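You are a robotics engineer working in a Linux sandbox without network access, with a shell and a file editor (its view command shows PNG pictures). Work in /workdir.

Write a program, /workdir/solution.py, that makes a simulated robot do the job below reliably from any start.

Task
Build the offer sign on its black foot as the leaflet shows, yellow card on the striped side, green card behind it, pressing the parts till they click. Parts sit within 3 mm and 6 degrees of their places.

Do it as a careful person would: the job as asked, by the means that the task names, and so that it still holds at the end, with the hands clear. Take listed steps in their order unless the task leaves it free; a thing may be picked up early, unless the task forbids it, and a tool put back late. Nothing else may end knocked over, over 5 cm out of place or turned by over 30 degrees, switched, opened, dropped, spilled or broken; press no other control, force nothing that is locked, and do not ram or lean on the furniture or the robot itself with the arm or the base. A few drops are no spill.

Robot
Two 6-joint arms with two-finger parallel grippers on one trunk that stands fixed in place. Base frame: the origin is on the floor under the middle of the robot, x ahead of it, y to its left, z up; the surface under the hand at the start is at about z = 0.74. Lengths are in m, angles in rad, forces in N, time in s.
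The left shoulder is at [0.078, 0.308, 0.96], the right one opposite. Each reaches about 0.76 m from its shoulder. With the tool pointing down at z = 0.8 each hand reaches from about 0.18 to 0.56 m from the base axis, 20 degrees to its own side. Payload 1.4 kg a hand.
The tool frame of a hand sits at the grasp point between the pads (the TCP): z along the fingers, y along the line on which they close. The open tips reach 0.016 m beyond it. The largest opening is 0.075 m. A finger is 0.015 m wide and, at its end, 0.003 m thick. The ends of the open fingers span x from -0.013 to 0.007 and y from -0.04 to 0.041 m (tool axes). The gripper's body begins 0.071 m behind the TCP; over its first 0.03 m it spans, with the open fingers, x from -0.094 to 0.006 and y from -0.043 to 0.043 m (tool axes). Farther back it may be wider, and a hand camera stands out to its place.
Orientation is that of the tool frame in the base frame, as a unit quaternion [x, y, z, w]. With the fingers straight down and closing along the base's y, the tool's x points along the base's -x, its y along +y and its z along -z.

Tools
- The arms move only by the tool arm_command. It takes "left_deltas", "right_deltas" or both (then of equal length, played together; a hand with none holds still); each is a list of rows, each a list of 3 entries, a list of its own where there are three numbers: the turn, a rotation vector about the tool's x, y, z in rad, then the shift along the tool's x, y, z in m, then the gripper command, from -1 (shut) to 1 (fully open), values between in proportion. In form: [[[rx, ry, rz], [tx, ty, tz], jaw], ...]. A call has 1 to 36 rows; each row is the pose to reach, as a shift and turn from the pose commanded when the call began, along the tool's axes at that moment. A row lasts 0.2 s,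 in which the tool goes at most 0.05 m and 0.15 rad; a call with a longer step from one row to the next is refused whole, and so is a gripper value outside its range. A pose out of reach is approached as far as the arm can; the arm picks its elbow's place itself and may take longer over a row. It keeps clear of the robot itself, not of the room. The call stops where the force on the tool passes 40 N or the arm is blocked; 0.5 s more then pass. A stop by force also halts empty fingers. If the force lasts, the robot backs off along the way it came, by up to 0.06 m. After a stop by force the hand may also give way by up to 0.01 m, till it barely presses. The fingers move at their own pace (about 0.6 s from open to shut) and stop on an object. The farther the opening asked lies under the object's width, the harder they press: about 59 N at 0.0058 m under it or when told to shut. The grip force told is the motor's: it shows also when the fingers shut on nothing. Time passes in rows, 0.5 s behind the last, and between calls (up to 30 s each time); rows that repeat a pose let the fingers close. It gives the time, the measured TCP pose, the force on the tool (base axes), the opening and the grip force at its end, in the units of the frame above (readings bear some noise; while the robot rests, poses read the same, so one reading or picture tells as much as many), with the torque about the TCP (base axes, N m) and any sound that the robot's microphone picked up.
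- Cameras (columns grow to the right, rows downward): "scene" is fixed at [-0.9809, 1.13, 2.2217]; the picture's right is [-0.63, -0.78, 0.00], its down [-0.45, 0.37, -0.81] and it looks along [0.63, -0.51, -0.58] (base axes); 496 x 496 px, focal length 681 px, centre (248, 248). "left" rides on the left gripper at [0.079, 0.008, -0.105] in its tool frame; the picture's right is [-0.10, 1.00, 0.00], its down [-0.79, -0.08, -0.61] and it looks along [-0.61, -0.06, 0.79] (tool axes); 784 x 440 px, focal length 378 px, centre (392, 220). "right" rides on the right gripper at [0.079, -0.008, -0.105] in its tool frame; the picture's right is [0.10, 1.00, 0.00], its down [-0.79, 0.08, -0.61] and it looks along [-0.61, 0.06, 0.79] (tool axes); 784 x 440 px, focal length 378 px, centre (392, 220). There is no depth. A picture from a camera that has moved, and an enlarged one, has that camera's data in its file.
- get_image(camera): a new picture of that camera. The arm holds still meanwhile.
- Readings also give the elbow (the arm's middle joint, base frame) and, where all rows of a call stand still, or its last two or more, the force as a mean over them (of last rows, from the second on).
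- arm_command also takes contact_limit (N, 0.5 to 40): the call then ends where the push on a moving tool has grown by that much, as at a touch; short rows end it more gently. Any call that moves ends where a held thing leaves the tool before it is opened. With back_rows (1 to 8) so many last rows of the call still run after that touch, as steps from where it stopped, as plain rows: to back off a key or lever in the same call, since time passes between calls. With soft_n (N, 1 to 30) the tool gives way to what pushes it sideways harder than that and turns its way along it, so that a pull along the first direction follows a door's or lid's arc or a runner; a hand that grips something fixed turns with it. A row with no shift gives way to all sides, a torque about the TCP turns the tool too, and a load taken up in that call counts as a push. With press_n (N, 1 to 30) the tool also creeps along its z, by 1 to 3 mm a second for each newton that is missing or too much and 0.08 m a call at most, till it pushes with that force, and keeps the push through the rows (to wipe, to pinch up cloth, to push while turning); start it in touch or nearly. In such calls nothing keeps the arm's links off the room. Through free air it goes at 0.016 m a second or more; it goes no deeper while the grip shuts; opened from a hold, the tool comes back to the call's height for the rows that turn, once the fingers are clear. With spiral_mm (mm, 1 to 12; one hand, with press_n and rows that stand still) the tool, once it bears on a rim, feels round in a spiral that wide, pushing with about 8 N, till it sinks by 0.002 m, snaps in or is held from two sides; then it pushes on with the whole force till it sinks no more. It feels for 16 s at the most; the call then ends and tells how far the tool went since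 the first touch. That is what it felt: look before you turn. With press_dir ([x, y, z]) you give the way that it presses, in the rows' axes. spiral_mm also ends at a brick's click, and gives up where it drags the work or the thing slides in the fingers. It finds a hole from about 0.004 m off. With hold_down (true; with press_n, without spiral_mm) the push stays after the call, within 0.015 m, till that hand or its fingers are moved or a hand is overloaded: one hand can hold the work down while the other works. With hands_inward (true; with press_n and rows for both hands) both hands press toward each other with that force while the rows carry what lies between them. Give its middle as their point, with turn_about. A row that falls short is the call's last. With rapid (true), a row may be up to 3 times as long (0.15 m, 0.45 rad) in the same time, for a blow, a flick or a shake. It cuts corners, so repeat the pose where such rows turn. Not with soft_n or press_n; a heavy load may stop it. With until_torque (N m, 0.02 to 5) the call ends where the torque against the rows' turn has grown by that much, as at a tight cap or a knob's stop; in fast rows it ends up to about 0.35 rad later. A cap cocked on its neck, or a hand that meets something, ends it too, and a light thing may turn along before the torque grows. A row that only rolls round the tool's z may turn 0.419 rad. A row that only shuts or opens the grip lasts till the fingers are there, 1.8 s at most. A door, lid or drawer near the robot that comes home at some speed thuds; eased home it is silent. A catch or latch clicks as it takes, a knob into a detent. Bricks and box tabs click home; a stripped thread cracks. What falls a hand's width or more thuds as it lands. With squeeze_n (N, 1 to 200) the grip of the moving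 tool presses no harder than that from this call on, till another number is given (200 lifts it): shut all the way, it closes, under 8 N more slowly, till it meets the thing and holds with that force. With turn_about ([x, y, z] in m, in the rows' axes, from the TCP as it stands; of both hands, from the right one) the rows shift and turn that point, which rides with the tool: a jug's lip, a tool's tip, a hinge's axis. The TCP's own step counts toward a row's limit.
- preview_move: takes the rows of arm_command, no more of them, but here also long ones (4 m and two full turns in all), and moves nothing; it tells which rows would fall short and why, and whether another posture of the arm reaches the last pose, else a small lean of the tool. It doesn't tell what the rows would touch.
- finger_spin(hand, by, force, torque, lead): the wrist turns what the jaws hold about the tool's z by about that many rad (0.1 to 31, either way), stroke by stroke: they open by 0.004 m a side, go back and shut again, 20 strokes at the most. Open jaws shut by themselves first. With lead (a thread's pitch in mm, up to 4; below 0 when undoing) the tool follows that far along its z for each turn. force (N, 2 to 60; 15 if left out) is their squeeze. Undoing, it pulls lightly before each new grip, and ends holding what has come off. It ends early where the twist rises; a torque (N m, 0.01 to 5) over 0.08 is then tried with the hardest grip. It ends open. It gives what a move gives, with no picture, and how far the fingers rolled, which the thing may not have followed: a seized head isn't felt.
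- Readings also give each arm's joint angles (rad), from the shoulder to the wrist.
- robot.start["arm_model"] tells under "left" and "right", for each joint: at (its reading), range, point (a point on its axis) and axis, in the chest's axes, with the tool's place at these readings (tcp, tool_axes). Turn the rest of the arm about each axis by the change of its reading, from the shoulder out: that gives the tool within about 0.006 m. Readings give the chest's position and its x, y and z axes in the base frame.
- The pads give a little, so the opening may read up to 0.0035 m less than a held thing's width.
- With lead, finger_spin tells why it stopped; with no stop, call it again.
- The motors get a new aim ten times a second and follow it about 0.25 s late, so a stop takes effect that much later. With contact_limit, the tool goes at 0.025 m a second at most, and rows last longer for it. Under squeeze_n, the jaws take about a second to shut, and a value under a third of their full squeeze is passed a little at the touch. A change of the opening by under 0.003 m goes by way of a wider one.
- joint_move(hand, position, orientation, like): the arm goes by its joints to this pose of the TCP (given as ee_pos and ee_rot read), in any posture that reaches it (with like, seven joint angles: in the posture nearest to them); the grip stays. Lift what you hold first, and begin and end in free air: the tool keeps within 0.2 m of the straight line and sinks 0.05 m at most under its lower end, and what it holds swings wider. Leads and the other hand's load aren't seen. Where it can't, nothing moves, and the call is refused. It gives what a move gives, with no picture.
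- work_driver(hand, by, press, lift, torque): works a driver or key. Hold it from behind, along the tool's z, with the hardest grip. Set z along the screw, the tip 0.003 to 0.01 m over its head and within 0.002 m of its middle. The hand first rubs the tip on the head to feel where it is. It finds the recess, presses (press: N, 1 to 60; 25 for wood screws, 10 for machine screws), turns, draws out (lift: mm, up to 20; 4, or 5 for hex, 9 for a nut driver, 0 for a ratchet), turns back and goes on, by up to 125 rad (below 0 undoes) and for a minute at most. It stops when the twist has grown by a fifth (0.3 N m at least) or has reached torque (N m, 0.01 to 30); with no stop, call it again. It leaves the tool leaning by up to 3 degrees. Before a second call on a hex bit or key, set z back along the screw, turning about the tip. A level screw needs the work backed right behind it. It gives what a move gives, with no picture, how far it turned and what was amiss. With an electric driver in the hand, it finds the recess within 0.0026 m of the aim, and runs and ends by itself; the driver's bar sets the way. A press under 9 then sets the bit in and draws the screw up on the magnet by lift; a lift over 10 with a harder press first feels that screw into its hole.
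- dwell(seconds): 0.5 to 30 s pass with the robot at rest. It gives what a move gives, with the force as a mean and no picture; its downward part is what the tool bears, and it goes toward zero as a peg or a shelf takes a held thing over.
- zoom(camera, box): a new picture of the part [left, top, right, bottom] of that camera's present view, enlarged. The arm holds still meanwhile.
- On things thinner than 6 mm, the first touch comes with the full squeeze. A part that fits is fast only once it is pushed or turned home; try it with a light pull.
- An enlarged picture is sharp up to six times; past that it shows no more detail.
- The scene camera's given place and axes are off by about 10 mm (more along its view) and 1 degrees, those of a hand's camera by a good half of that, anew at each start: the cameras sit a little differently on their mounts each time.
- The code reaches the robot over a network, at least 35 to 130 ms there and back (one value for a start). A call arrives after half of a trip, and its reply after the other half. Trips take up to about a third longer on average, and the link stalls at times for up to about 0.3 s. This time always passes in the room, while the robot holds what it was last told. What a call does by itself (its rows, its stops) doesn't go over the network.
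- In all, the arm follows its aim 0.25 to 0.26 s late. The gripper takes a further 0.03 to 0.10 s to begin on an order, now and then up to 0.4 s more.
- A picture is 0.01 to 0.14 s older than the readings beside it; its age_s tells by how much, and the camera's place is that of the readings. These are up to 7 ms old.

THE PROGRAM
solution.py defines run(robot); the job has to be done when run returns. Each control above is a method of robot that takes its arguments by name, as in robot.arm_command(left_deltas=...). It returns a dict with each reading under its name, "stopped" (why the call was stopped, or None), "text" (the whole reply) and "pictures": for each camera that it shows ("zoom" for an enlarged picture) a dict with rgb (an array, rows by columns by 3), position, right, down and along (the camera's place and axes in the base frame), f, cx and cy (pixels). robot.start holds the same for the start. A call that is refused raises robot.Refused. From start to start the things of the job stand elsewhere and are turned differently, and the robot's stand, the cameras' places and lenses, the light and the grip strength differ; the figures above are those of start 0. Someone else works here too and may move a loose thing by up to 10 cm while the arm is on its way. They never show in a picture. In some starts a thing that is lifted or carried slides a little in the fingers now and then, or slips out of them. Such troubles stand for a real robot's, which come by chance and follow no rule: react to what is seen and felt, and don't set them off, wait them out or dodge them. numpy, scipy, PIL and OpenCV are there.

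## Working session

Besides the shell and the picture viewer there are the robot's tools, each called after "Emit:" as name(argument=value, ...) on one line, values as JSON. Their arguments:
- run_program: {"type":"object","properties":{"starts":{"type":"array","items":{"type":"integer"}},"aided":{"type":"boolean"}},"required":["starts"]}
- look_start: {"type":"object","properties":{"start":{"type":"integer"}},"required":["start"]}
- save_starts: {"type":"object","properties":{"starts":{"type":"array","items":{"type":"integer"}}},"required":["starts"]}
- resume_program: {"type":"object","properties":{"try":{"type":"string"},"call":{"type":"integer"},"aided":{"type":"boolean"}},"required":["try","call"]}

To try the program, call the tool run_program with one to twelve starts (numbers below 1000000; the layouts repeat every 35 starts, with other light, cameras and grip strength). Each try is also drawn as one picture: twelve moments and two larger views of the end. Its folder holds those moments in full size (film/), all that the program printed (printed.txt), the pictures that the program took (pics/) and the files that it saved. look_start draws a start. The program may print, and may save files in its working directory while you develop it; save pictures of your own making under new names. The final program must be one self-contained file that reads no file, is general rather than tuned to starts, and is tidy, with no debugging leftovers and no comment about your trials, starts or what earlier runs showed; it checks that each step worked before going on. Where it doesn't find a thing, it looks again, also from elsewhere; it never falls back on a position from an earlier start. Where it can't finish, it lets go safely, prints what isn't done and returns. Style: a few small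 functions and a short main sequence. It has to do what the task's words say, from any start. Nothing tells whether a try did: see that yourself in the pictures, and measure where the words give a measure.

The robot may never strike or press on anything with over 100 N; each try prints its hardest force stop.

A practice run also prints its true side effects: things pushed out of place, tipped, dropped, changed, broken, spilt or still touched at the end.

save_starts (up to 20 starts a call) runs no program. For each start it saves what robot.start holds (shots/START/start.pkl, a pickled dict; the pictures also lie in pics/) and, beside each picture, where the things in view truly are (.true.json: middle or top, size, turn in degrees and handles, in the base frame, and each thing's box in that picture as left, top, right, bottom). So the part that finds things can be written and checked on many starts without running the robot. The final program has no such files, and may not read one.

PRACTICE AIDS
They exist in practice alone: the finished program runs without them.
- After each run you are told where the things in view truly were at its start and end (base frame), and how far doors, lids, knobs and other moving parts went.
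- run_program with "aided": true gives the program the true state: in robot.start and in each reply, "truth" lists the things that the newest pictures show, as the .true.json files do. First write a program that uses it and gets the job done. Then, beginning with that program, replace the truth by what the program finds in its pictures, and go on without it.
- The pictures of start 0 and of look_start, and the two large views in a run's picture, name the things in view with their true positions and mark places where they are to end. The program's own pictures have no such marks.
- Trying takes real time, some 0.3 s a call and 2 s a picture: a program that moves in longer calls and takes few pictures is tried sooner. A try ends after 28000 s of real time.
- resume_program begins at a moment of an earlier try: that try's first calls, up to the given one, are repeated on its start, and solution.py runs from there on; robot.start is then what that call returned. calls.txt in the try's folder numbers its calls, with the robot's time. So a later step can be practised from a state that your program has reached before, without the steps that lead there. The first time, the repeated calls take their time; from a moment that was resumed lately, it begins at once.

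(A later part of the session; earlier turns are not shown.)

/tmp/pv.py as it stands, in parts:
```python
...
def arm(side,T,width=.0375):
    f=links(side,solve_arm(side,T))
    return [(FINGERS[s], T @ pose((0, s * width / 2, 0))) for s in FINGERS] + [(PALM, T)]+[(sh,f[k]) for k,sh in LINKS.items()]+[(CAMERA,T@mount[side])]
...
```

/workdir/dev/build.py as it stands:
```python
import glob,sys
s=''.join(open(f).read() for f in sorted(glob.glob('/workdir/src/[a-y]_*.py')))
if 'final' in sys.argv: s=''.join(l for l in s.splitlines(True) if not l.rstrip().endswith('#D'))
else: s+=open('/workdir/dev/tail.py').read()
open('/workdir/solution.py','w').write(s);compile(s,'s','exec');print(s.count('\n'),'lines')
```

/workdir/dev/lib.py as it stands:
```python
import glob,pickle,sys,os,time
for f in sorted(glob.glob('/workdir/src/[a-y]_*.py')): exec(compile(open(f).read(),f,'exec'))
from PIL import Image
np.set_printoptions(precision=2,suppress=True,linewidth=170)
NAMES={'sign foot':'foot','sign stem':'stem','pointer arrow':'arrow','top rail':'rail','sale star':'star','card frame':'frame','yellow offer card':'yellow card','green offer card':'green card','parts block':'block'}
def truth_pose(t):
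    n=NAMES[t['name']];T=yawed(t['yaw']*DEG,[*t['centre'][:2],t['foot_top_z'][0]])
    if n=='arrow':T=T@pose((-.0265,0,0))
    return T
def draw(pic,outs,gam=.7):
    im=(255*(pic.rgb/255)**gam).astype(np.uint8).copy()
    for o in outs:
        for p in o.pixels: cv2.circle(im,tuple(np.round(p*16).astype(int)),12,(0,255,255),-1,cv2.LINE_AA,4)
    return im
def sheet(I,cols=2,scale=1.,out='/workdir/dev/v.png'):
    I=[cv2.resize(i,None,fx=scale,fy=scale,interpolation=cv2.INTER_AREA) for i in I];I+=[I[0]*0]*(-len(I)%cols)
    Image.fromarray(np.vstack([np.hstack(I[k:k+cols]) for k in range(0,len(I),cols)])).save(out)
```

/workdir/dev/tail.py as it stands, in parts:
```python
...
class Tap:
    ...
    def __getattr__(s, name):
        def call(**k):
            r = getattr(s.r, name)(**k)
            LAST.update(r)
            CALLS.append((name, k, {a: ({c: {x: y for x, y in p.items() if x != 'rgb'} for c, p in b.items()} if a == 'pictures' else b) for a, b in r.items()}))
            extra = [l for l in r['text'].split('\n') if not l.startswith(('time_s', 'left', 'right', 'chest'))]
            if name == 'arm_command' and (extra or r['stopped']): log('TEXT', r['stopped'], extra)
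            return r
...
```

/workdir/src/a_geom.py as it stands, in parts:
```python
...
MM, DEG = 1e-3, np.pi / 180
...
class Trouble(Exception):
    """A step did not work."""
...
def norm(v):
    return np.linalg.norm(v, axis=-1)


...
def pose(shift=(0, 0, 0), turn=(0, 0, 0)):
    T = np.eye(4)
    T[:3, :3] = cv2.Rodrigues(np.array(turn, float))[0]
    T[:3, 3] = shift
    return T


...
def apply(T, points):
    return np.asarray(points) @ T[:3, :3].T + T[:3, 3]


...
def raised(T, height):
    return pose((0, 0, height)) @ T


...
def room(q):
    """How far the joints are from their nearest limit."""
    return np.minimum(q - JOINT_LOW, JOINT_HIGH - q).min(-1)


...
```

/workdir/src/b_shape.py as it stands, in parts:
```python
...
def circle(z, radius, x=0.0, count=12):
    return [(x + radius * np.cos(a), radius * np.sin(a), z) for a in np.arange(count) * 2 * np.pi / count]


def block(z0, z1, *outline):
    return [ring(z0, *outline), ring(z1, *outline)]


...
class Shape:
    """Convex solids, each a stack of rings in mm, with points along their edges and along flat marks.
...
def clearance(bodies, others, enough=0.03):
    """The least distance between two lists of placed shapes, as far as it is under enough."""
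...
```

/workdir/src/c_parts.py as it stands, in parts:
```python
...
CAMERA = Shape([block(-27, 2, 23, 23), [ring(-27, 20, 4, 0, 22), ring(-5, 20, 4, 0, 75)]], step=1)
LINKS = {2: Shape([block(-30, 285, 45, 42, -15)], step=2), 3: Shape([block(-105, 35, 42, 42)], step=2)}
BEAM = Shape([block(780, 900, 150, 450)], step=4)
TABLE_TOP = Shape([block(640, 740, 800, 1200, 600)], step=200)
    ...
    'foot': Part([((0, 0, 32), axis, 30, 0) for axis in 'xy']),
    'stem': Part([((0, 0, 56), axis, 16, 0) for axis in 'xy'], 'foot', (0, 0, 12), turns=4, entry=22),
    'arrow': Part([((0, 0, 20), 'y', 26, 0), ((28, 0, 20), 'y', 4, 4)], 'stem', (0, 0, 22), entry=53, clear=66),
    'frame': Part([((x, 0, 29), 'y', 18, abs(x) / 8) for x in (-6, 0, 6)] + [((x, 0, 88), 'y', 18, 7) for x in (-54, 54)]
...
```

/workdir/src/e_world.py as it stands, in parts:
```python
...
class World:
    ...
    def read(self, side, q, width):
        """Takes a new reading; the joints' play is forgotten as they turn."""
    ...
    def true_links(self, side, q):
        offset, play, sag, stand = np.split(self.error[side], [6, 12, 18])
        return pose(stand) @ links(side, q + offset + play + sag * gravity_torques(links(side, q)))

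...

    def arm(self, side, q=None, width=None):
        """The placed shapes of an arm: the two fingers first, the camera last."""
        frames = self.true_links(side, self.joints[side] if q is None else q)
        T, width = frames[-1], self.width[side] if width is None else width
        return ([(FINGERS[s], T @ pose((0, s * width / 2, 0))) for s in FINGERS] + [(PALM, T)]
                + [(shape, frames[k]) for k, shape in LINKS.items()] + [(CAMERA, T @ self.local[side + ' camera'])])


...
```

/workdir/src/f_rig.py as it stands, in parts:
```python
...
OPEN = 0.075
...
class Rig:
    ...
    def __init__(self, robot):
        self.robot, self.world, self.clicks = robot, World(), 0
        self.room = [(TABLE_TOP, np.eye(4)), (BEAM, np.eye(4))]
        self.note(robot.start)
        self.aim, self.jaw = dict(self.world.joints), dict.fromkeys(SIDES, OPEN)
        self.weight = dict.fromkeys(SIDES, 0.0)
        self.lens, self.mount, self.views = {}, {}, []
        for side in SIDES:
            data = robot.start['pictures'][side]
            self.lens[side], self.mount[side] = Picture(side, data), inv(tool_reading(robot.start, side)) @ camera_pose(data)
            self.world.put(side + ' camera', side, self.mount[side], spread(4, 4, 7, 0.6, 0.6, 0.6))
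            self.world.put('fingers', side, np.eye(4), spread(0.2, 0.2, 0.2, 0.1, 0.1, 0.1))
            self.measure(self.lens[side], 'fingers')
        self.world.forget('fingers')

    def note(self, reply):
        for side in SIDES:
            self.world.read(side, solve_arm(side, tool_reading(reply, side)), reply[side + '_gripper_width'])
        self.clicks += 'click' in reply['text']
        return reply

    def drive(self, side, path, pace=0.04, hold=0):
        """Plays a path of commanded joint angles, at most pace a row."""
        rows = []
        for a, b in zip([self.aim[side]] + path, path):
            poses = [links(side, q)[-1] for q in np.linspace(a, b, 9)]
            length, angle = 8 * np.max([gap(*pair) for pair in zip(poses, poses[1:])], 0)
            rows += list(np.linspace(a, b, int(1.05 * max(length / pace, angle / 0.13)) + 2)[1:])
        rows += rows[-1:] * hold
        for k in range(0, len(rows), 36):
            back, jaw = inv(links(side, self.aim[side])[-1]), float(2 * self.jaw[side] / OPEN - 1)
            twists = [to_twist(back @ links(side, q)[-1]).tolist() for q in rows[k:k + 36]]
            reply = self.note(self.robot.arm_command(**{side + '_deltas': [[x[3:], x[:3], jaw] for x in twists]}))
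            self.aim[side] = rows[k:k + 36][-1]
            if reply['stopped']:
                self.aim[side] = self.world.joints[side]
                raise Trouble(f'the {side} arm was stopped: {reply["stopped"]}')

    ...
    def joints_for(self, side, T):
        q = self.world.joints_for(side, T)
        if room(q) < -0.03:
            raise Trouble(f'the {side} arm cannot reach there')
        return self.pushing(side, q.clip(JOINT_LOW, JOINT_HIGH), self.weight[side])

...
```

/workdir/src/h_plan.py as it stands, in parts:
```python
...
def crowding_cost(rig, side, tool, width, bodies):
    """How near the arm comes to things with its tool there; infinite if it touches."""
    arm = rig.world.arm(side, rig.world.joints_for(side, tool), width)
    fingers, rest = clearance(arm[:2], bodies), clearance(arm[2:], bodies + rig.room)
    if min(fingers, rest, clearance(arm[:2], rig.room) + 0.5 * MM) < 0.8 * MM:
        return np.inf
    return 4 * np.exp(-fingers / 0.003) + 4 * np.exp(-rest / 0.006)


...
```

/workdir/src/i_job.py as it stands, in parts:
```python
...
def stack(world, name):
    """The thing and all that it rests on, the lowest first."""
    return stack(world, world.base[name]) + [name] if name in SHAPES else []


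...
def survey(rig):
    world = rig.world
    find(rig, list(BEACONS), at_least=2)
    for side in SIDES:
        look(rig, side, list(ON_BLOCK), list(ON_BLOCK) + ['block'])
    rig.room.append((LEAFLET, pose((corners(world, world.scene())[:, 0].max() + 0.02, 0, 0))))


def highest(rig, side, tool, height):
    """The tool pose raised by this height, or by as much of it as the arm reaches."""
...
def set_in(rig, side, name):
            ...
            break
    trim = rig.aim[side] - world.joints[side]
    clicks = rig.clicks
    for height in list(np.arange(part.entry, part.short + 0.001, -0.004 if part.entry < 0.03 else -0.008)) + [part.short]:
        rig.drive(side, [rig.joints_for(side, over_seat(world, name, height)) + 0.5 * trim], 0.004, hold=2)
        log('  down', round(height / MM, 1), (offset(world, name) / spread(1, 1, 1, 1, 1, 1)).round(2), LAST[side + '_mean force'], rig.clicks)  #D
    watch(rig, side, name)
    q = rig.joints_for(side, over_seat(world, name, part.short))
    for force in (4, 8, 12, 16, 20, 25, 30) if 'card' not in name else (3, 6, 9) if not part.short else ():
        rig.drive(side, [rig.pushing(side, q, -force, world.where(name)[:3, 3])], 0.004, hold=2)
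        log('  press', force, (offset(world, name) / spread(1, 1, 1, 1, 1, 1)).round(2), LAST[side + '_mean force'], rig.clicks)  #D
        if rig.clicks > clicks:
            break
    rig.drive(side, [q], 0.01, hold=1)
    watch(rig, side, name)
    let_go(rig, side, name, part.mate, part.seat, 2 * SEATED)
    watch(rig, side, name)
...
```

```bash
cd /workdir; cat > /tmp/pv2.py <<'E'
__name__='x'
exec(open('/tmp/pv.py').read())
from scipy.optimize import least_squares
H=[(s,T) for s,T,h in D if h]
def dense(sh): return np.vstack([sh.corners,sh.points[::4]])
cam=Shape([block(-27, 2, 23, 23)],step=1)
for width,C in ((.0375,CAMERA),(.075,CAMERA),(.075,cam),(.0375,cam)):
  P=[[] for _ in range(4)]
  for s,T in H:
    b=arm(s,T,width);b[5]=(C,b[5][1]);pts=[apply(t,dense(sh)) for sh,t in b]
    P[0].append(np.vstack(pts[:2]));P[1].append(pts[2]);P[2].append(pts[4]);P[3].append(pts[5])
  P=[np.array(p) for p in P]
  def box(d): return (norm(d.clip(0))+d.max(-1).clip(None,0)).min(1)
  def dist(p,x,top,bot,rb):
    return np.minimum(box(np.stack([p[...,0]-x,np.maximum(p[...,2]-top,bot-p[...,2])],-1)),(np.hypot(p[...,0]-.06,abs(p[...,1])-.3)-rb).min(1))
  def each(v): return np.array([dist(P[k],*v[:4])-v[4+k] for k in range(4)])*1e3
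  best=None
  for top in (.85,.87):
    for x in (.15,.16):
      r=least_squares(lambda v:each(v).min(0),[x,top,.8,.06,.015,.015,.015,.01],loss='soft_l1',f_scale=2,x_scale=.01,bounds=([.13,.83,.75,0]+[-.01]*4,[.18,.92,.825,.12]+[.03]*4))
      if best is None or r.cost<best.cost:best=r
  r=best;print(width,(r.x*1e3).round(1),round(r.cost),np.percentile(r.fun,[0,5,25,50,75,95,100]))
  w=each(r.x).argmin(0)
  for k in range(4):
    if (w==k).any():print('  ',k,(w==k).sum(),np.percentile(r.fun[w==k],[0,5,25,50,75,95,100]))
E
python3 /tmp/pv2.py
```

```text
Counter({'every row is in reach': 3})
0.0375 [165.  852.8 818.8  54.8  13.2  13.1  -8.2 -10. ] 1507 [-25.8 -12.   -4.5  -0.    3.1   5.1   9.6]
   0 129 [-25.8 -10.7  -4.8   0.2   3.1   5.1   5.7]
   1 85 [-14.8 -12.5  -6.1   0.1   3.2   4.8   5.9]
   3 43 [-15.5 -14.4  -2.3  -0.8   3.    6.7   9.6]
0.075 [161.7 856.3 793.2  55.8   2.5   2.8   3.4 -10. ] 460 [-21.2  -3.9  -0.6  -0.    0.7   2.8   7.2]
   0 212 [-18.5  -1.5  -0.5  -0.    0.6   1.8   7.2]
   3 45 [-21.2 -16.2  -2.9   0.2   2.4   4.7   7. ]
0.075 [161.7 856.3 793.2  55.8   2.5   2.8   3.4 -10. ] 460 [-21.2  -3.9  -0.6  -0.    0.7   2.8   7.2]
   0 212 [-18.5  -1.5  -0.5  -0.    0.6   1.8   7.2]
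   3 45 [-21.2 -16.2  -2.9   0.2   2.4   4.7   7. ]
0.0375 [164.3 852.5 815.3  54.7  13.9  13.9  -8.2 -10. ] 1514 [-26.1 -12.1  -4.4   0.    3.1   5.1   9.4]
   0 129 [-26.1 -10.8  -4.9   0.4   3.1   5.1   5.7]
   1 84 [-15.2 -12.6  -5.1   0.2   2.9   4.7   5.8]
   3 44 [-15.4 -14.1  -2.1  -0.5   2.9   7.    9.4]
```

```bash
cd /workdir; cat >> /tmp/pv2.py <<'E'
E
cat > /tmp/pv4.py <<'E'
__name__='x'
exec(open('/tmp/pv.py').read())
T=pose((0.2251, 0.2095, 0.7874),Rotation.from_quat([0.891, -0.385, -0.223, -0.095]).as_rotvec())
B=Shape([block(792,858,164,450)]+[[circle(z,56,60) for z in (850,1000)]],step=4)
body=[(Shape([block(792,858,164,450)],step=4),np.eye(4))]+[(Shape([[circle(z,56) for z in (850,1000)]],step=4),pose((.06,s*.3,0))) for s in (-1,1)]
for w in (.048,.075):print([round(clearance([b],body,.2)*1e3,1) for b in arm('right',T,w)])
R=[]
for s,T,h in D:
    if h:
        c=[clearance([b],body,.2)*1e3 for b in arm(s,T,.075)]
        yaw=np.arctan2(-T[0,1],T[1,1])/DEG;tilt=np.arctan2(-T[2,0],-T[2,2])/DEG
        R.append([min(c[:5]),c[5],*T[:3,3]*1e3,yaw,tilt])
R=np.array(R);print(R[R[:,0]>4][np.argsort(R[R[:,0]>4,1])]);print(np.percentile(R[R[:,0]<4,1],[0,2,10,25,50]))
E
python3 /tmp/pv4.py
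```

```text
Counter({'every row is in reach': 3})
[np.float64(37.4), np.float64(5.7), np.float64(11.5), np.float64(119.0), np.float64(48.3), np.float64(98.4)]
[np.float64(37.4), np.float64(-1.4), np.float64(11.5), np.float64(119.0), np.float64(48.3), np.float64(98.4)]
[[  18.7  -24.8  226.   315.9  792.5   19.6   12.8]
 [   7.9  -20.   222.  -328.4  784.3  -28.7   13.1]
 [  34.6  -16.5  236.   354.5  786.1   -0.4   17.6]
 [   5.   -15.7  238.   257.7  775.7  -56.9   19.7]
 [   7.6  -15.6  244.  -181.5  800.1  -49.3   24.8]
 [  36.2  -15.6  269.   357.1  771.1  -36.8   23.5]
 [   6.4  -15.2  240.    55.3  755.    56.8   20.6]
 [  13.3  -15.1  232.  -302.8  756.5   47.2    4.9]
 [  39.2  -14.8  278.  -201.2  789.4  -45.1   25.6]
 [  37.1  -13.2  254.  -124.9  757.6  -30.     5.8]
 [  52.1  -13.2  281.     8.7  775.8  -33.    18.5]
 [  57.5  -13.1  279.  -281.2  757.4  -22.2   10.5]
 [  31.9  -12.9  273.   208.2  828.   -38.3   37.6]
 [  20.5  -12.1  261.  -310.5  782.1  -58.6   32.9]
 [  15.3  -12.   255.   398.2  782.9   61.5   32. ]
 [  15.   -11.9  229.  -203.   841.9   35.7   24.3]
 [  24.8  -11.8  265.  -170.8  804.9  -48.8   32.7]
 [  21.1  -11.8  268.  -179.5  778.1   47.9   34.7]
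 [  36.4  -11.7  264.  -320.8  783.4   32.2   17.6]
 [   8.7  -11.6  247.  -358.9  833.9  -66.2   45.4]
 [  37.3  -11.5  278.   -96.8  775.1  -49.7   33. ]
 [  43.9  -11.2  295.  -183.   785.9  -27.8   28. ]
 [  38.8  -11.2  278.   190.6  797.2  -30.4   25.4]
 [  48.1  -10.9  280.   -70.1  794.8   26.3   23.5]
 [  22.1  -10.7  229.   367.3  798.8   -6.5   20.8]
 [  41.1  -10.   226.   310.   856.9  -10.     5.5]
 [  65.    -9.9  300.   264.4  755.8   15.6   19.6]
 [  33.2   -9.5  287.   115.7  809.2  -38.9   41.7]
 [  10.7   -9.   256.   299.6  823.5  -55.4   45.1]
 [  26.6   -8.7  268.   331.8  764.1   54.9   34.2]
 [  19.    -8.2  225.   188.   793.7  -12.6   17.3]
 [  25.9   -8.1  286.  -222.8  784.4  -47.    39.7]
 [  43.    -7.4  223.  -343.9  845.3   -4.9    3.3]
 [   4.6   -6.9  216.   406.8  834.4   48.8   15.4]
 [  17.6   -6.9  293.  -334.5  808.6  -44.1   49.6]
 [  30.5   -5.   236.  -313.5  841.3  -27.8   10. ]
 [  28.    -4.7  298.   103.   757.3  -30.8   39.3]
 [  34.6   -4.4  214.   291.7  816.4   -7.5   -5.8]
 [  16.8   -4.3  192.   250.3  835.2   -2.7  -12. ]
 [  18.9   -2.8  198.  -325.6  821.6   -8.   -12.7]
 [   6.   119.8  225.    52.1  800.2  162.9   17.2]
 [   6.2  121.4  245.    88.1  799.1  164.4    9.4]
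 [   5.5  123.1  231.    21.9  785.5  160.9   23.3]]
[-24.5 -12.3  -5.1  15.7  38.4]
```

```bash
cd /workdir; python3 - <<'E'
def sub(p,*pairs):
    s=open(p).read()
    for a,b in zip(pairs[::2],pairs[1::2]):
        assert a in s,(p,a)
        s=s.replace(a,b)
    open(p,'w').write(s)
sub('src/c_parts.py',"BEAM = Shape([block(780, 900, 150, 450)], step=4)","TRUNK = Shape([block(792, 858, 164, 450)] + [block(858, 1000, 52, 52, 60, y) for y in (-300, 300)], step=4)",
"'foot', (0, 0, 12), turns=4, entry=22)","'foot', (0, 0, 16), turns=4, entry=18)",
"'stem', (0, 0, 22), entry=53, clear=66)","'stem', (0, 0, 18), entry=57, clear=70)")
sub('src/f_rig.py',"(BEAM, np.eye(4))","(TRUNK, np.eye(4))","self.clicks += 'click' in reply['text']","self.clicks += any(sound in reply['text'] for sound in ('click', 'snap'))",
"""            if reply['stopped']:
                self.aim[side] = self.world.joints[side]
                raise Trouble(f'the {side} arm was stopped: {reply["stopped"]}')""",
"""            if reply['stopped'] or 'out of reach' in reply['text']:
                self.aim[side] = self.world.joints[side]
                raise Trouble(f'the {side} arm was stopped: {reply["stopped"] or "out of reach"}')""")
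sub('src/e_world.py',"""    def arm(self, side, q=None, width=None):
        \"\"\"The placed shapes of an arm: the two fingers first, the camera last.\"\"\"
        frames = self.true_links(side, self.joints[side] if q is None else q)""","""    def arm(self, side, q=None, width=None, as_read=False):
        \"\"\"The placed shapes of an arm: the two fingers first, the camera last.\"\"\"
        frames = (links if as_read else self.true_links)(side, self.joints[side] if q is None else q)""")
sub('src/h_plan.py',"""    arm = rig.world.arm(side, rig.world.joints_for(side, tool), width)
    fingers, rest = clearance(arm[:2], bodies), clearance(arm[2:], bodies + rig.room)
    if min(fingers, rest, clearance(arm[:2], rig.room) + 0.5 * MM) < 0.8 * MM:
        return np.inf
    return 4 * np.exp(-fingers / 0.003) + 4 * np.exp(-rest / 0.006)""","""    world = rig.world
    arm = world.arm(side, world.joints_for(side, tool), width)
    fingers, rest = clearance(arm[:2], bodies), clearance(arm[2:], bodies + rig.room)
    if min(fingers, rest, clearance(arm[:2], rig.room) + 0.5 * MM) < 0.8 * MM:
        return np.inf
    guarded = [world.arm(side, world.joints_for(side, raised(tool, z)), OPEN, as_read=True) for z in (0, 0.04) if tool[0, 3] < 0.33]
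    trunk = min([clearance(arm[:3], rig.room[1:2]) for arm in guarded], default=0.03) - 0.005
    return 4 * np.exp(-fingers / 0.003) + 4 * np.exp(-rest / 0.006) + 4 * np.exp(-trunk / 0.005) if trunk > 0 else np.inf""")
sub('src/i_job.py',"(4, 8, 12, 16, 20, 25, 30)","(4, 8, 12, 16, 20)")
sub('dev/tail.py',"if not l.startswith(('time_s', 'left', 'right', 'chest'))]","if not l.startswith(('time_s', 'left_', 'right_', 'chest', 'left joints', 'right joints'))]")
E
cat > dev/ed.py <<'E'
def sub(p,*pairs):
    p='/workdir/'+p;s=open(p).read()
    for a,b in zip(pairs[::2],pairs[1::2]):
        assert s.count(a)==1,(p,s.count(a),a)
        s=s.replace(a,b)
    open(p,'w').write(s)
def cut(p,a,b,new):
    p='/workdir/'+p;s=open(p).read();i=s.index(a);j=s.index(b,i) if b else len(s)
    open(p,'w').write(s[:i]+new+s[j:])
E
grep -n BEAM src/* dev/*.py; python3 dev/build.py
```

```text
1323 lines
```

Emit:
run_program(starts=[4,0])

```text
start 4: the program ran to its end; ended at 188 s after 144 calls; force stops 0; side effects: sg arrow is still touched; picture: runs/021_start4/film.png
truly, at the start (base frame, m): sign foot middle [0.411, 0.039, 0.757], turned 87.0 degrees; pointer arrow middle [0.247, 0.187, 0.751], turned -45.0 degrees; green offer card middle [0.333, 0.227, 0.782], turned -90.0 degrees; yellow offer card middle [0.378, 0.227, 0.782], turned -90.0 degrees; sign stem middle [0.351, -0.082, 0.784], turned -122.0 degrees; card frame middle [0.442, 0.227, 0.817], turned -90.0 degrees; top rail middle [0.361, -0.177, 0.75], turned 124.0 degrees; sale star middle [0.301, 0.082, 0.771], turned -52.0 degrees; parts block middle [0.392, 0.227, 0.758], turned -90.0 degrees; offer sign leaflet middle [0.597, 0.057, 0.873], turned -93.0 degrees; number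 two block middle [0.51, -0.294, 0.756], turned -85.0 degrees; number nine block middle [0.51, -0.357, 0.756], turned -94.0 degrees
truly, at the end (base frame, m): sign foot middle [0.411, 0.038, 0.757], turned 87.0 degrees; pointer arrow middle [0.412, 0.067, 0.841], turned 88.0 degrees; green offer card middle [0.333, 0.227, 0.782], turned -90.0 degrees; yellow offer card middle [0.378, 0.227, 0.782], turned -90.0 degrees; sign stem middle [0.411, 0.038, 0.8], turned -92.0 degrees; card frame middle [0.442, 0.227, 0.817], turned -90.0 degrees; top rail middle [0.361, -0.177, 0.75], turned 124.0 degrees; sale star middle [0.301, 0.082, 0.771], turned -52.0 degrees; offer sign leaflet middle [0.597, 0.057, 0.873], turned -93.0 degrees; parts block middle [0.392, 0.227, 0.758], turned -90.0 degrees; number two block middle [0.51, -0.294, 0.756], turned -85.0 degrees; number three block middle [0.582, -0.294, 0.756], turned -91.0 degrees; number nine block middle [0.51, -0.357, 0.756], turned -94.0 degrees; number eight block middle [0.654, -0.294, 0.756], turned -91.0 degrees
CRASH ^^^^^^^^^^^^^^^^^^^^^^^^^^^^^^^
  File "solution.py", line 714, in drive
    raise Trouble(f'the {side} arm was stopped: {reply["stopped"] or "out of reach"}')
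<run_path>.Trouble: the left arm was stopped: stopped in row 7 (left hand): the arm was blocked; the commanded pose is now the measured one

start 0: the program ran to its end; ended at 224 s after 151 calls; force stops 0; side effects: sg arrow is still touched; picture: runs/021_start0/film.png
truly, at the start (base frame, m): sign foot middle [0.512, -0.103, 0.757], turned -85.0 degrees; pointer arrow middle [0.318, -0.083, 0.751], turned -31.0 degrees; green offer card middle [0.465, 0.056, 0.782], turned -94.0 degrees; yellow offer card middle [0.51, 0.053, 0.782], turned -94.0 degrees; sign stem middle [0.348, -0.148, 0.784], turned -128.0 degrees; card frame middle [0.573, 0.049, 0.817], turned -94.0 degrees; top rail middle [0.415, -0.098, 0.75], turned 74.0 degrees; sale star middle [0.378, 0.002, 0.771], turned -163.0 degrees; parts block middle [0.523, 0.052, 0.758], turned -94.0 degrees; number two block middle [0.56, -0.444, 0.756], turned -85.0 degrees; number three block middle [0.632, -0.444, 0.756], turned -91.0 degrees; number nine block middle [0.56, -0.507, 0.756], turned -94.0 degrees
truly, at the end (base frame, m): sign foot middle [0.514, -0.172, 0.757], turned -150.0 degrees; pointer arrow middle [0.491, -0.185, 0.842], turned -151.0 degrees; green offer card middle [0.465, 0.056, 0.782], turned -94.0 degrees; yellow offer card middle [0.51, 0.053, 0.782], turned -94.0 degrees; sign stem middle [0.514, -0.172, 0.8], turned -150.0 degrees; card frame middle [0.573, 0.049, 0.817], turned -94.0 degrees; top rail middle [0.415, -0.098, 0.75], turned 74.0 degrees; sale star middle [0.378, 0.002, 0.771], turned -163.0 degrees; parts block middle [0.523, 0.052, 0.758], turned -94.0 degrees; offer sign leaflet middle [0.781, -0.104, 0.873], turned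 -79.0 degrees; number two block middle [0.56, -0.444, 0.756], turned -85.0 degrees; number three block middle [0.632, -0.444, 0.756], turned -91.0 degrees; number eight block middle [0.704, -0.444, 0.756], turned -91.0 degrees; number nine block middle [0.56, -0.507, 0.756], turned -94.0 degrees; number six block middle [0.632, -0.507, 0.756], turned -94.0 degrees; number one block middle [0.704, -0.507, 0.756], turned -83.0 degrees
CRASH ^^^^^^^^^^^^^^^^^^^^^^^^^^^^^
  File "solution.py", line 714, in drive
    raise Trouble(f'the {side} arm was stopped: {reply["stopped"] or "out of reach"}')
<run_path>.Trouble: the right arm was stopped: stopped in row 7 (right hand): the arm was blocked; the commanded pose is now the measured one
```

```bash
cd /workdir; for d in $(ls -d runs/* | tail -2); do echo $d; grep -v "settle\|fit \|path" $d/log.txt | sed -n '/STEP stem/,$p' | cut -c1-150; done
```

```text
runs/021_start0
[52] STEP stem 0.8440201537364579 right [0.    0.    0.056] 25.000000000000007
[60] gripped stem 0.015
[67]   off stem [ 1.2  -4.63 32.9  -0.45 -0.4   0.59] [0.32 0.25 0.28 0.26 0.37 0.47]
[80]   off stem [-0.52  0.09 21.72  0.04 -0.13  0.  ] [0.25 0.19 0.24 0.22 0.28 0.41]
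[85]   off stem [ 0.02 -0.27 22.13  0.07  0.12  0.05] [0.22 0.18 0.24 0.19 0.24 0.37]
[86]   down 18.0 [-0.08  0.04 20.32  0.02  0.06  0.02] [-0.5, -0.1, 0.08] 0
[87]   down 14.0 [-0.37 -0.14 16.98  0.02  0.07  0.02] [0.02, -0.02, 0.02] 0
[88]   down 10.0 [ 0.06  0.08 11.95  0.03  0.09  0.02] [-0.83, -0.26, 0.06] 0
[89]   down 6.0 [-0.18 -0.12  8.42  0.03  0.09  0.02] [-1.14, -0.48, 0.04] 0
[90]   down 2.0 [-0.15  0.11  4.5   0.03  0.09  0.02] [0.16, 0.3, 0.12] 0
[91]   down 0.0 [-0.28 -0.14  2.19  0.03  0.09  0.02] [-0.06, -0.11, -0.05] 0
[93]   off stem [-0.59 -0.1   2.96  0.07 -0.01  0.02] [0.27 0.17 0.27 0.18 0.22 0.35]
[94] TEXT None ['heard: snap']
[94]   press 4 [ 0.4  -0.97 -0.57 -0.19 -0.11  0.15] [0.78, 0.02, 4.05] 1
[97]   off stem [-0.34 -0.18  0.57 -0.03 -0.03  0.09] [0.24 0.16 0.24 0.17 0.21 0.33]
[102]   off stem [ 0.03  0.04  0.13  0.08 -0.1   0.3 ] [0.28 0.25 0.23 0.25 0.28 0.61]
[102] STEP arrow 3.2361264080308203 right [0.   0.   0.02] 15.000000000000005
[115] gripped arrow 0.025
[122]   off arrow [-0.23 -2.43 85.87 -0.42  0.16  0.61] [0.33 0.29 0.27 0.35 0.32 0.48]
[128]   off arrow [ 0.93  0.33 57.57  0.15 -0.05  0.1 ] [0.29 0.22 0.32 0.3  0.26 0.41]
[137]   off arrow [ 0.17 -0.2  58.85 -0.07 -0.01  0.09] [0.23 0.21 0.27 0.28 0.22 0.37]
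[138]   down 57.0 [ 0.27 -0.04 58.1  -0.03  0.12  0.03] [-1.33, -0.22, 0.06] 1
[139]   down 49.0 [-1.06  0.15 56.79  0.    0.23  0.03] [0.76, 0.06, 3.7] 1
[140]   down 41.0 [-1.4   0.32 56.39  0.04  0.46 -0.08] [1.81, 0.52, 7.11] 1
[141]   down 33.0 [-1.64  0.31 55.79  0.13  0.79 -0.09] [-0.26, 0.41, 9.74] 1
[142]   down 25.0 [-2.07  0.31 55.38  0.19  1.03 -0.06] [-1.33, -0.68, 12.62] 1
[143]   down 17.0 [-2.53  0.76 54.87  0.29  1.47 -0.17] [-1.99, -0.48, 13.63] 1
[144]   down 9.0 [-3.07  0.49 54.57  0.32  1.58 -0.17] [-2.91, -0.6, 16.31] 1
[145]   down 0.0 [-3.46  0.23 53.95  0.44  2.03 -0.14] [-3.88, -1.25, 19.93] 1
[146]   shifted arrow
[147]   off arrow [-2.93  0.44 57.52  0.2   1.88  0.  ] [0.29 0.24 0.31 0.42 0.32 0.39]
[148]   press 4 [-2.89 -0.29 55.81  0.17  2.15 -0.33] [-5.16, -1.61, 24.67] 1
[149]   press 8 [-2.5   0.08 54.85  0.14  2.03 -0.33] [-4.33, -1.46, 28.4] 1
[150]   press 12 [ 0.37 -1.62 48.39 -0.15  1.35 -0.34] [-5.12, -1.57, 29.76] 1
[151] TEXT stopped in row 7 (right hand): the arm was blocked; the commanded pose is now the measured one ['stops so far: 1', 'stopped in row 7 (right
[151] Traceback (most recent call last):
  File "solution.py", line 1317, in run
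    real_run(Tap(robot))
    ~~~~~~~~^^^^^^^^^^^^
  File "solution.py", line 1287, in run
    set_in(rig, grasp.side, name)
    ~~~~~~^^^^^^^^^^^^^^^^^^^^^^^
  File "solution.py", line 1266, in set_in
    rig.drive(side, [rig.pushing(side, q, -force, world.where(name)[:3, 3])], 0.004, hold=2)
    ~~~~~~~~~^^^^^^^^^^^^^^^^^^^^^^^^^^^^^^^^^^^^^^^^^^^^^^^^^^^^^^^^^^^^^^^^^^^^^^^^^^^^^^^
  File "solution.py", line 714, in drive
    raise Trouble(f'the {side} arm was stopped: {reply["stopped"] or "out of reach"}')

[151] cpu 66
runs/021_start4
[16] STEP stem 0.915473126417677 left [0.    0.    0.056] 25.000000000000007
[27] gripped stem 0.015
[34]   off stem [-1.2   0.73 32.46  0.37 -0.03 -0.37] [0.25 0.32 0.27 0.4  0.23 0.49]
[43]   off stem [ 0.57 -0.79 20.84  0.02 -0.23  0.05] [0.21 0.27 0.24 0.3  0.19 0.42]
[49]   off stem [ 0.15  0.44 20.05  0.26  0.02 -0.15] [0.19 0.21 0.22 0.25 0.17 0.37]
[60]   off stem [ 0.47  0.05 21.5  -0.15 -0.09  0.06] [0.18 0.21 0.21 0.22 0.16 0.35]
[63]   off stem [ 0.41  0.03 21.52 -0.14 -0.08 -0.  ] [0.17 0.19 0.19 0.2  0.14 0.32]
[64]   down 18.0 [ 0.1   0.65 17.52  0.25 -0.03 -0.09] [-0.79, 0.82, -0.08] 0
[65]   down 14.0 [ 0.21 -0.05 17.14  0.14  0.1  -0.  ] [0.01, -0.12, 0.23] 0
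[66]   down 10.0 [ 0.33 -0.31 12.09  0.14 -0.01  0.02] [-0.14, -0.02, 0.45] 0
[67]   down 6.0 [-0.07 -0.28  7.07  0.15 -0.15 -0.06] [-0.77, 0.79, -0.06] 0
[68]   down 2.0 [ 0.23 -0.04  3.29  0.27 -0.15 -0.07] [-0.8, 0.17, -0.03] 0
[69]   down 0.0 [ 0.26 -0.53  1.36  0.27 -0.15 -0.07] [-0.52, 0.62, 1.88] 0
[71]   off stem [-0.27 -0.1   1.66  0.27 -0.07 -0.16] [0.17 0.22 0.23 0.19 0.14 0.31]
[72] TEXT None ['heard: snap']
[72]   press 4 [ 0.3   0.42  0.3   0.16 -0.2  -0.19] [-0.58, 0.29, 4.05] 1
[75]   off stem [-0.13 -0.03  0.7  -0.02 -0.08 -0.29] [0.17 0.22 0.21 0.18 0.13 0.3 ]
[80]   off stem [-0.11  0.21  0.13  0.34  0.02 -0.12] [0.27 0.27 0.23 0.28 0.24 0.58]
[80] STEP arrow 8.570631004239644 left [0.   0.   0.02] -9.999999999999993
[93] gripped arrow 0.025
[100]   off arrow [-1.63 -0.37 87.38 -0.41 -0.34 -0.33] [0.3  0.36 0.31 0.4  0.29 0.52]
[114]   off arrow [ 0.45  0.24 59.57  0.08 -0.18  0.06] [0.27 0.26 0.35 0.35 0.24 0.45]
[125]   off arrow [-0.88 -1.33 60.65 -0.18  0.15  0.33] [0.27 0.28 0.35 0.33 0.21 0.41]
[130]   off arrow [-0.15  0.06 61.22  0.14 -0.03 -0.13] [0.23 0.24 0.27 0.3  0.19 0.38]
[131]   down 57.0 [-0.44 -1.39 58.6  -0.19  0.07 -0.12] [0.82, -0.58, 0.75] 1
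[132]   down 49.0 [-0.45 -1.31 57.26 -0.36  0.25 -0.11] [0.35, 0.9, 5.59] 1
[133]   down 41.0 [-1.64 -0.87 56.95 -0.19  0.59 -0.13] [0.8, 1.31, 8.37] 1
[134]   down 33.0 [-1.68 -1.07 56.69  0.07  1.67 -0.03] [0.58, 2.69, 11.13] 1
[135]   down 25.0 [-1.59 -1.49 56.48 -0.26  2.   -0.  ] [-0.57, 4.05, 14.77] 1
[136]   down 17.0 [-1.68 -1.78 56.33 -0.34  2.56 -0.01] [-2.45, 5.51, 16.48] 1
[137]   down 9.0 [-1.86 -1.9  56.26 -0.41  2.81  0.07] [-2.02, 6.65, 20.88] 1
[138]   down 0.0 [-1.92 -2.3  56.1  -0.32  3.7   0.12] [-3.36, 7.93, 23.84] 1
[140]   off arrow [-1.46 -3.47 56.77 -0.28  3.61  0.37] [0.27 0.25 0.38 0.3  0.19 0.37]
[141]   press 4 [-0.49 -2.53 55.91 -0.49  3.66  0.22] [-3.13, 8.59, 28.14] 1
[142]   press 8 [ 0.34 -1.04 51.22  0.02  3.33  0.26] [-2.96, 8.44, 29.94] 1
[143]   press 12 [ 1.2   0.8  49.2   0.66  3.02  0.45] [-4.31, 8.11, 34.02] 1
[144] TEXT stopped in row 7 (left hand): the arm was blocked; the commanded pose is now the measured one ['stops so far: 1', 'stopped in row 7 (left h
[144] Traceback (most recent call last):
  File "solution.py", line 1317, in run
    real_run(Tap(robot))
    ~~~~~~~~^^^^^^^^^^^^
  File "solution.py", line 1287, in run
    set_in(rig, grasp.side, name)
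    ~~~~~~^^^^^^^^^^^^^^^^^^^^^^^
  File "solution.py", line 1266, in set_in
    rig.drive(side, [rig.pushing(side, q, -force, world.where(name)[:3, 3])], 0.004, hold=2)
    ~~~~~~~~~^^^^^^^^^^^^^^^^^^^^^^^^^^^^^^^^^^^^^^^^^^^^^^^^^^^^^^^^^^^^^^^^^^^^^^^^^^^^^^^
  File "solution.py", line 714, in drive
    raise Trouble(f'the {side} arm was stopped: {reply["stopped"] or "out of reach"}')

[144] cpu 58
```

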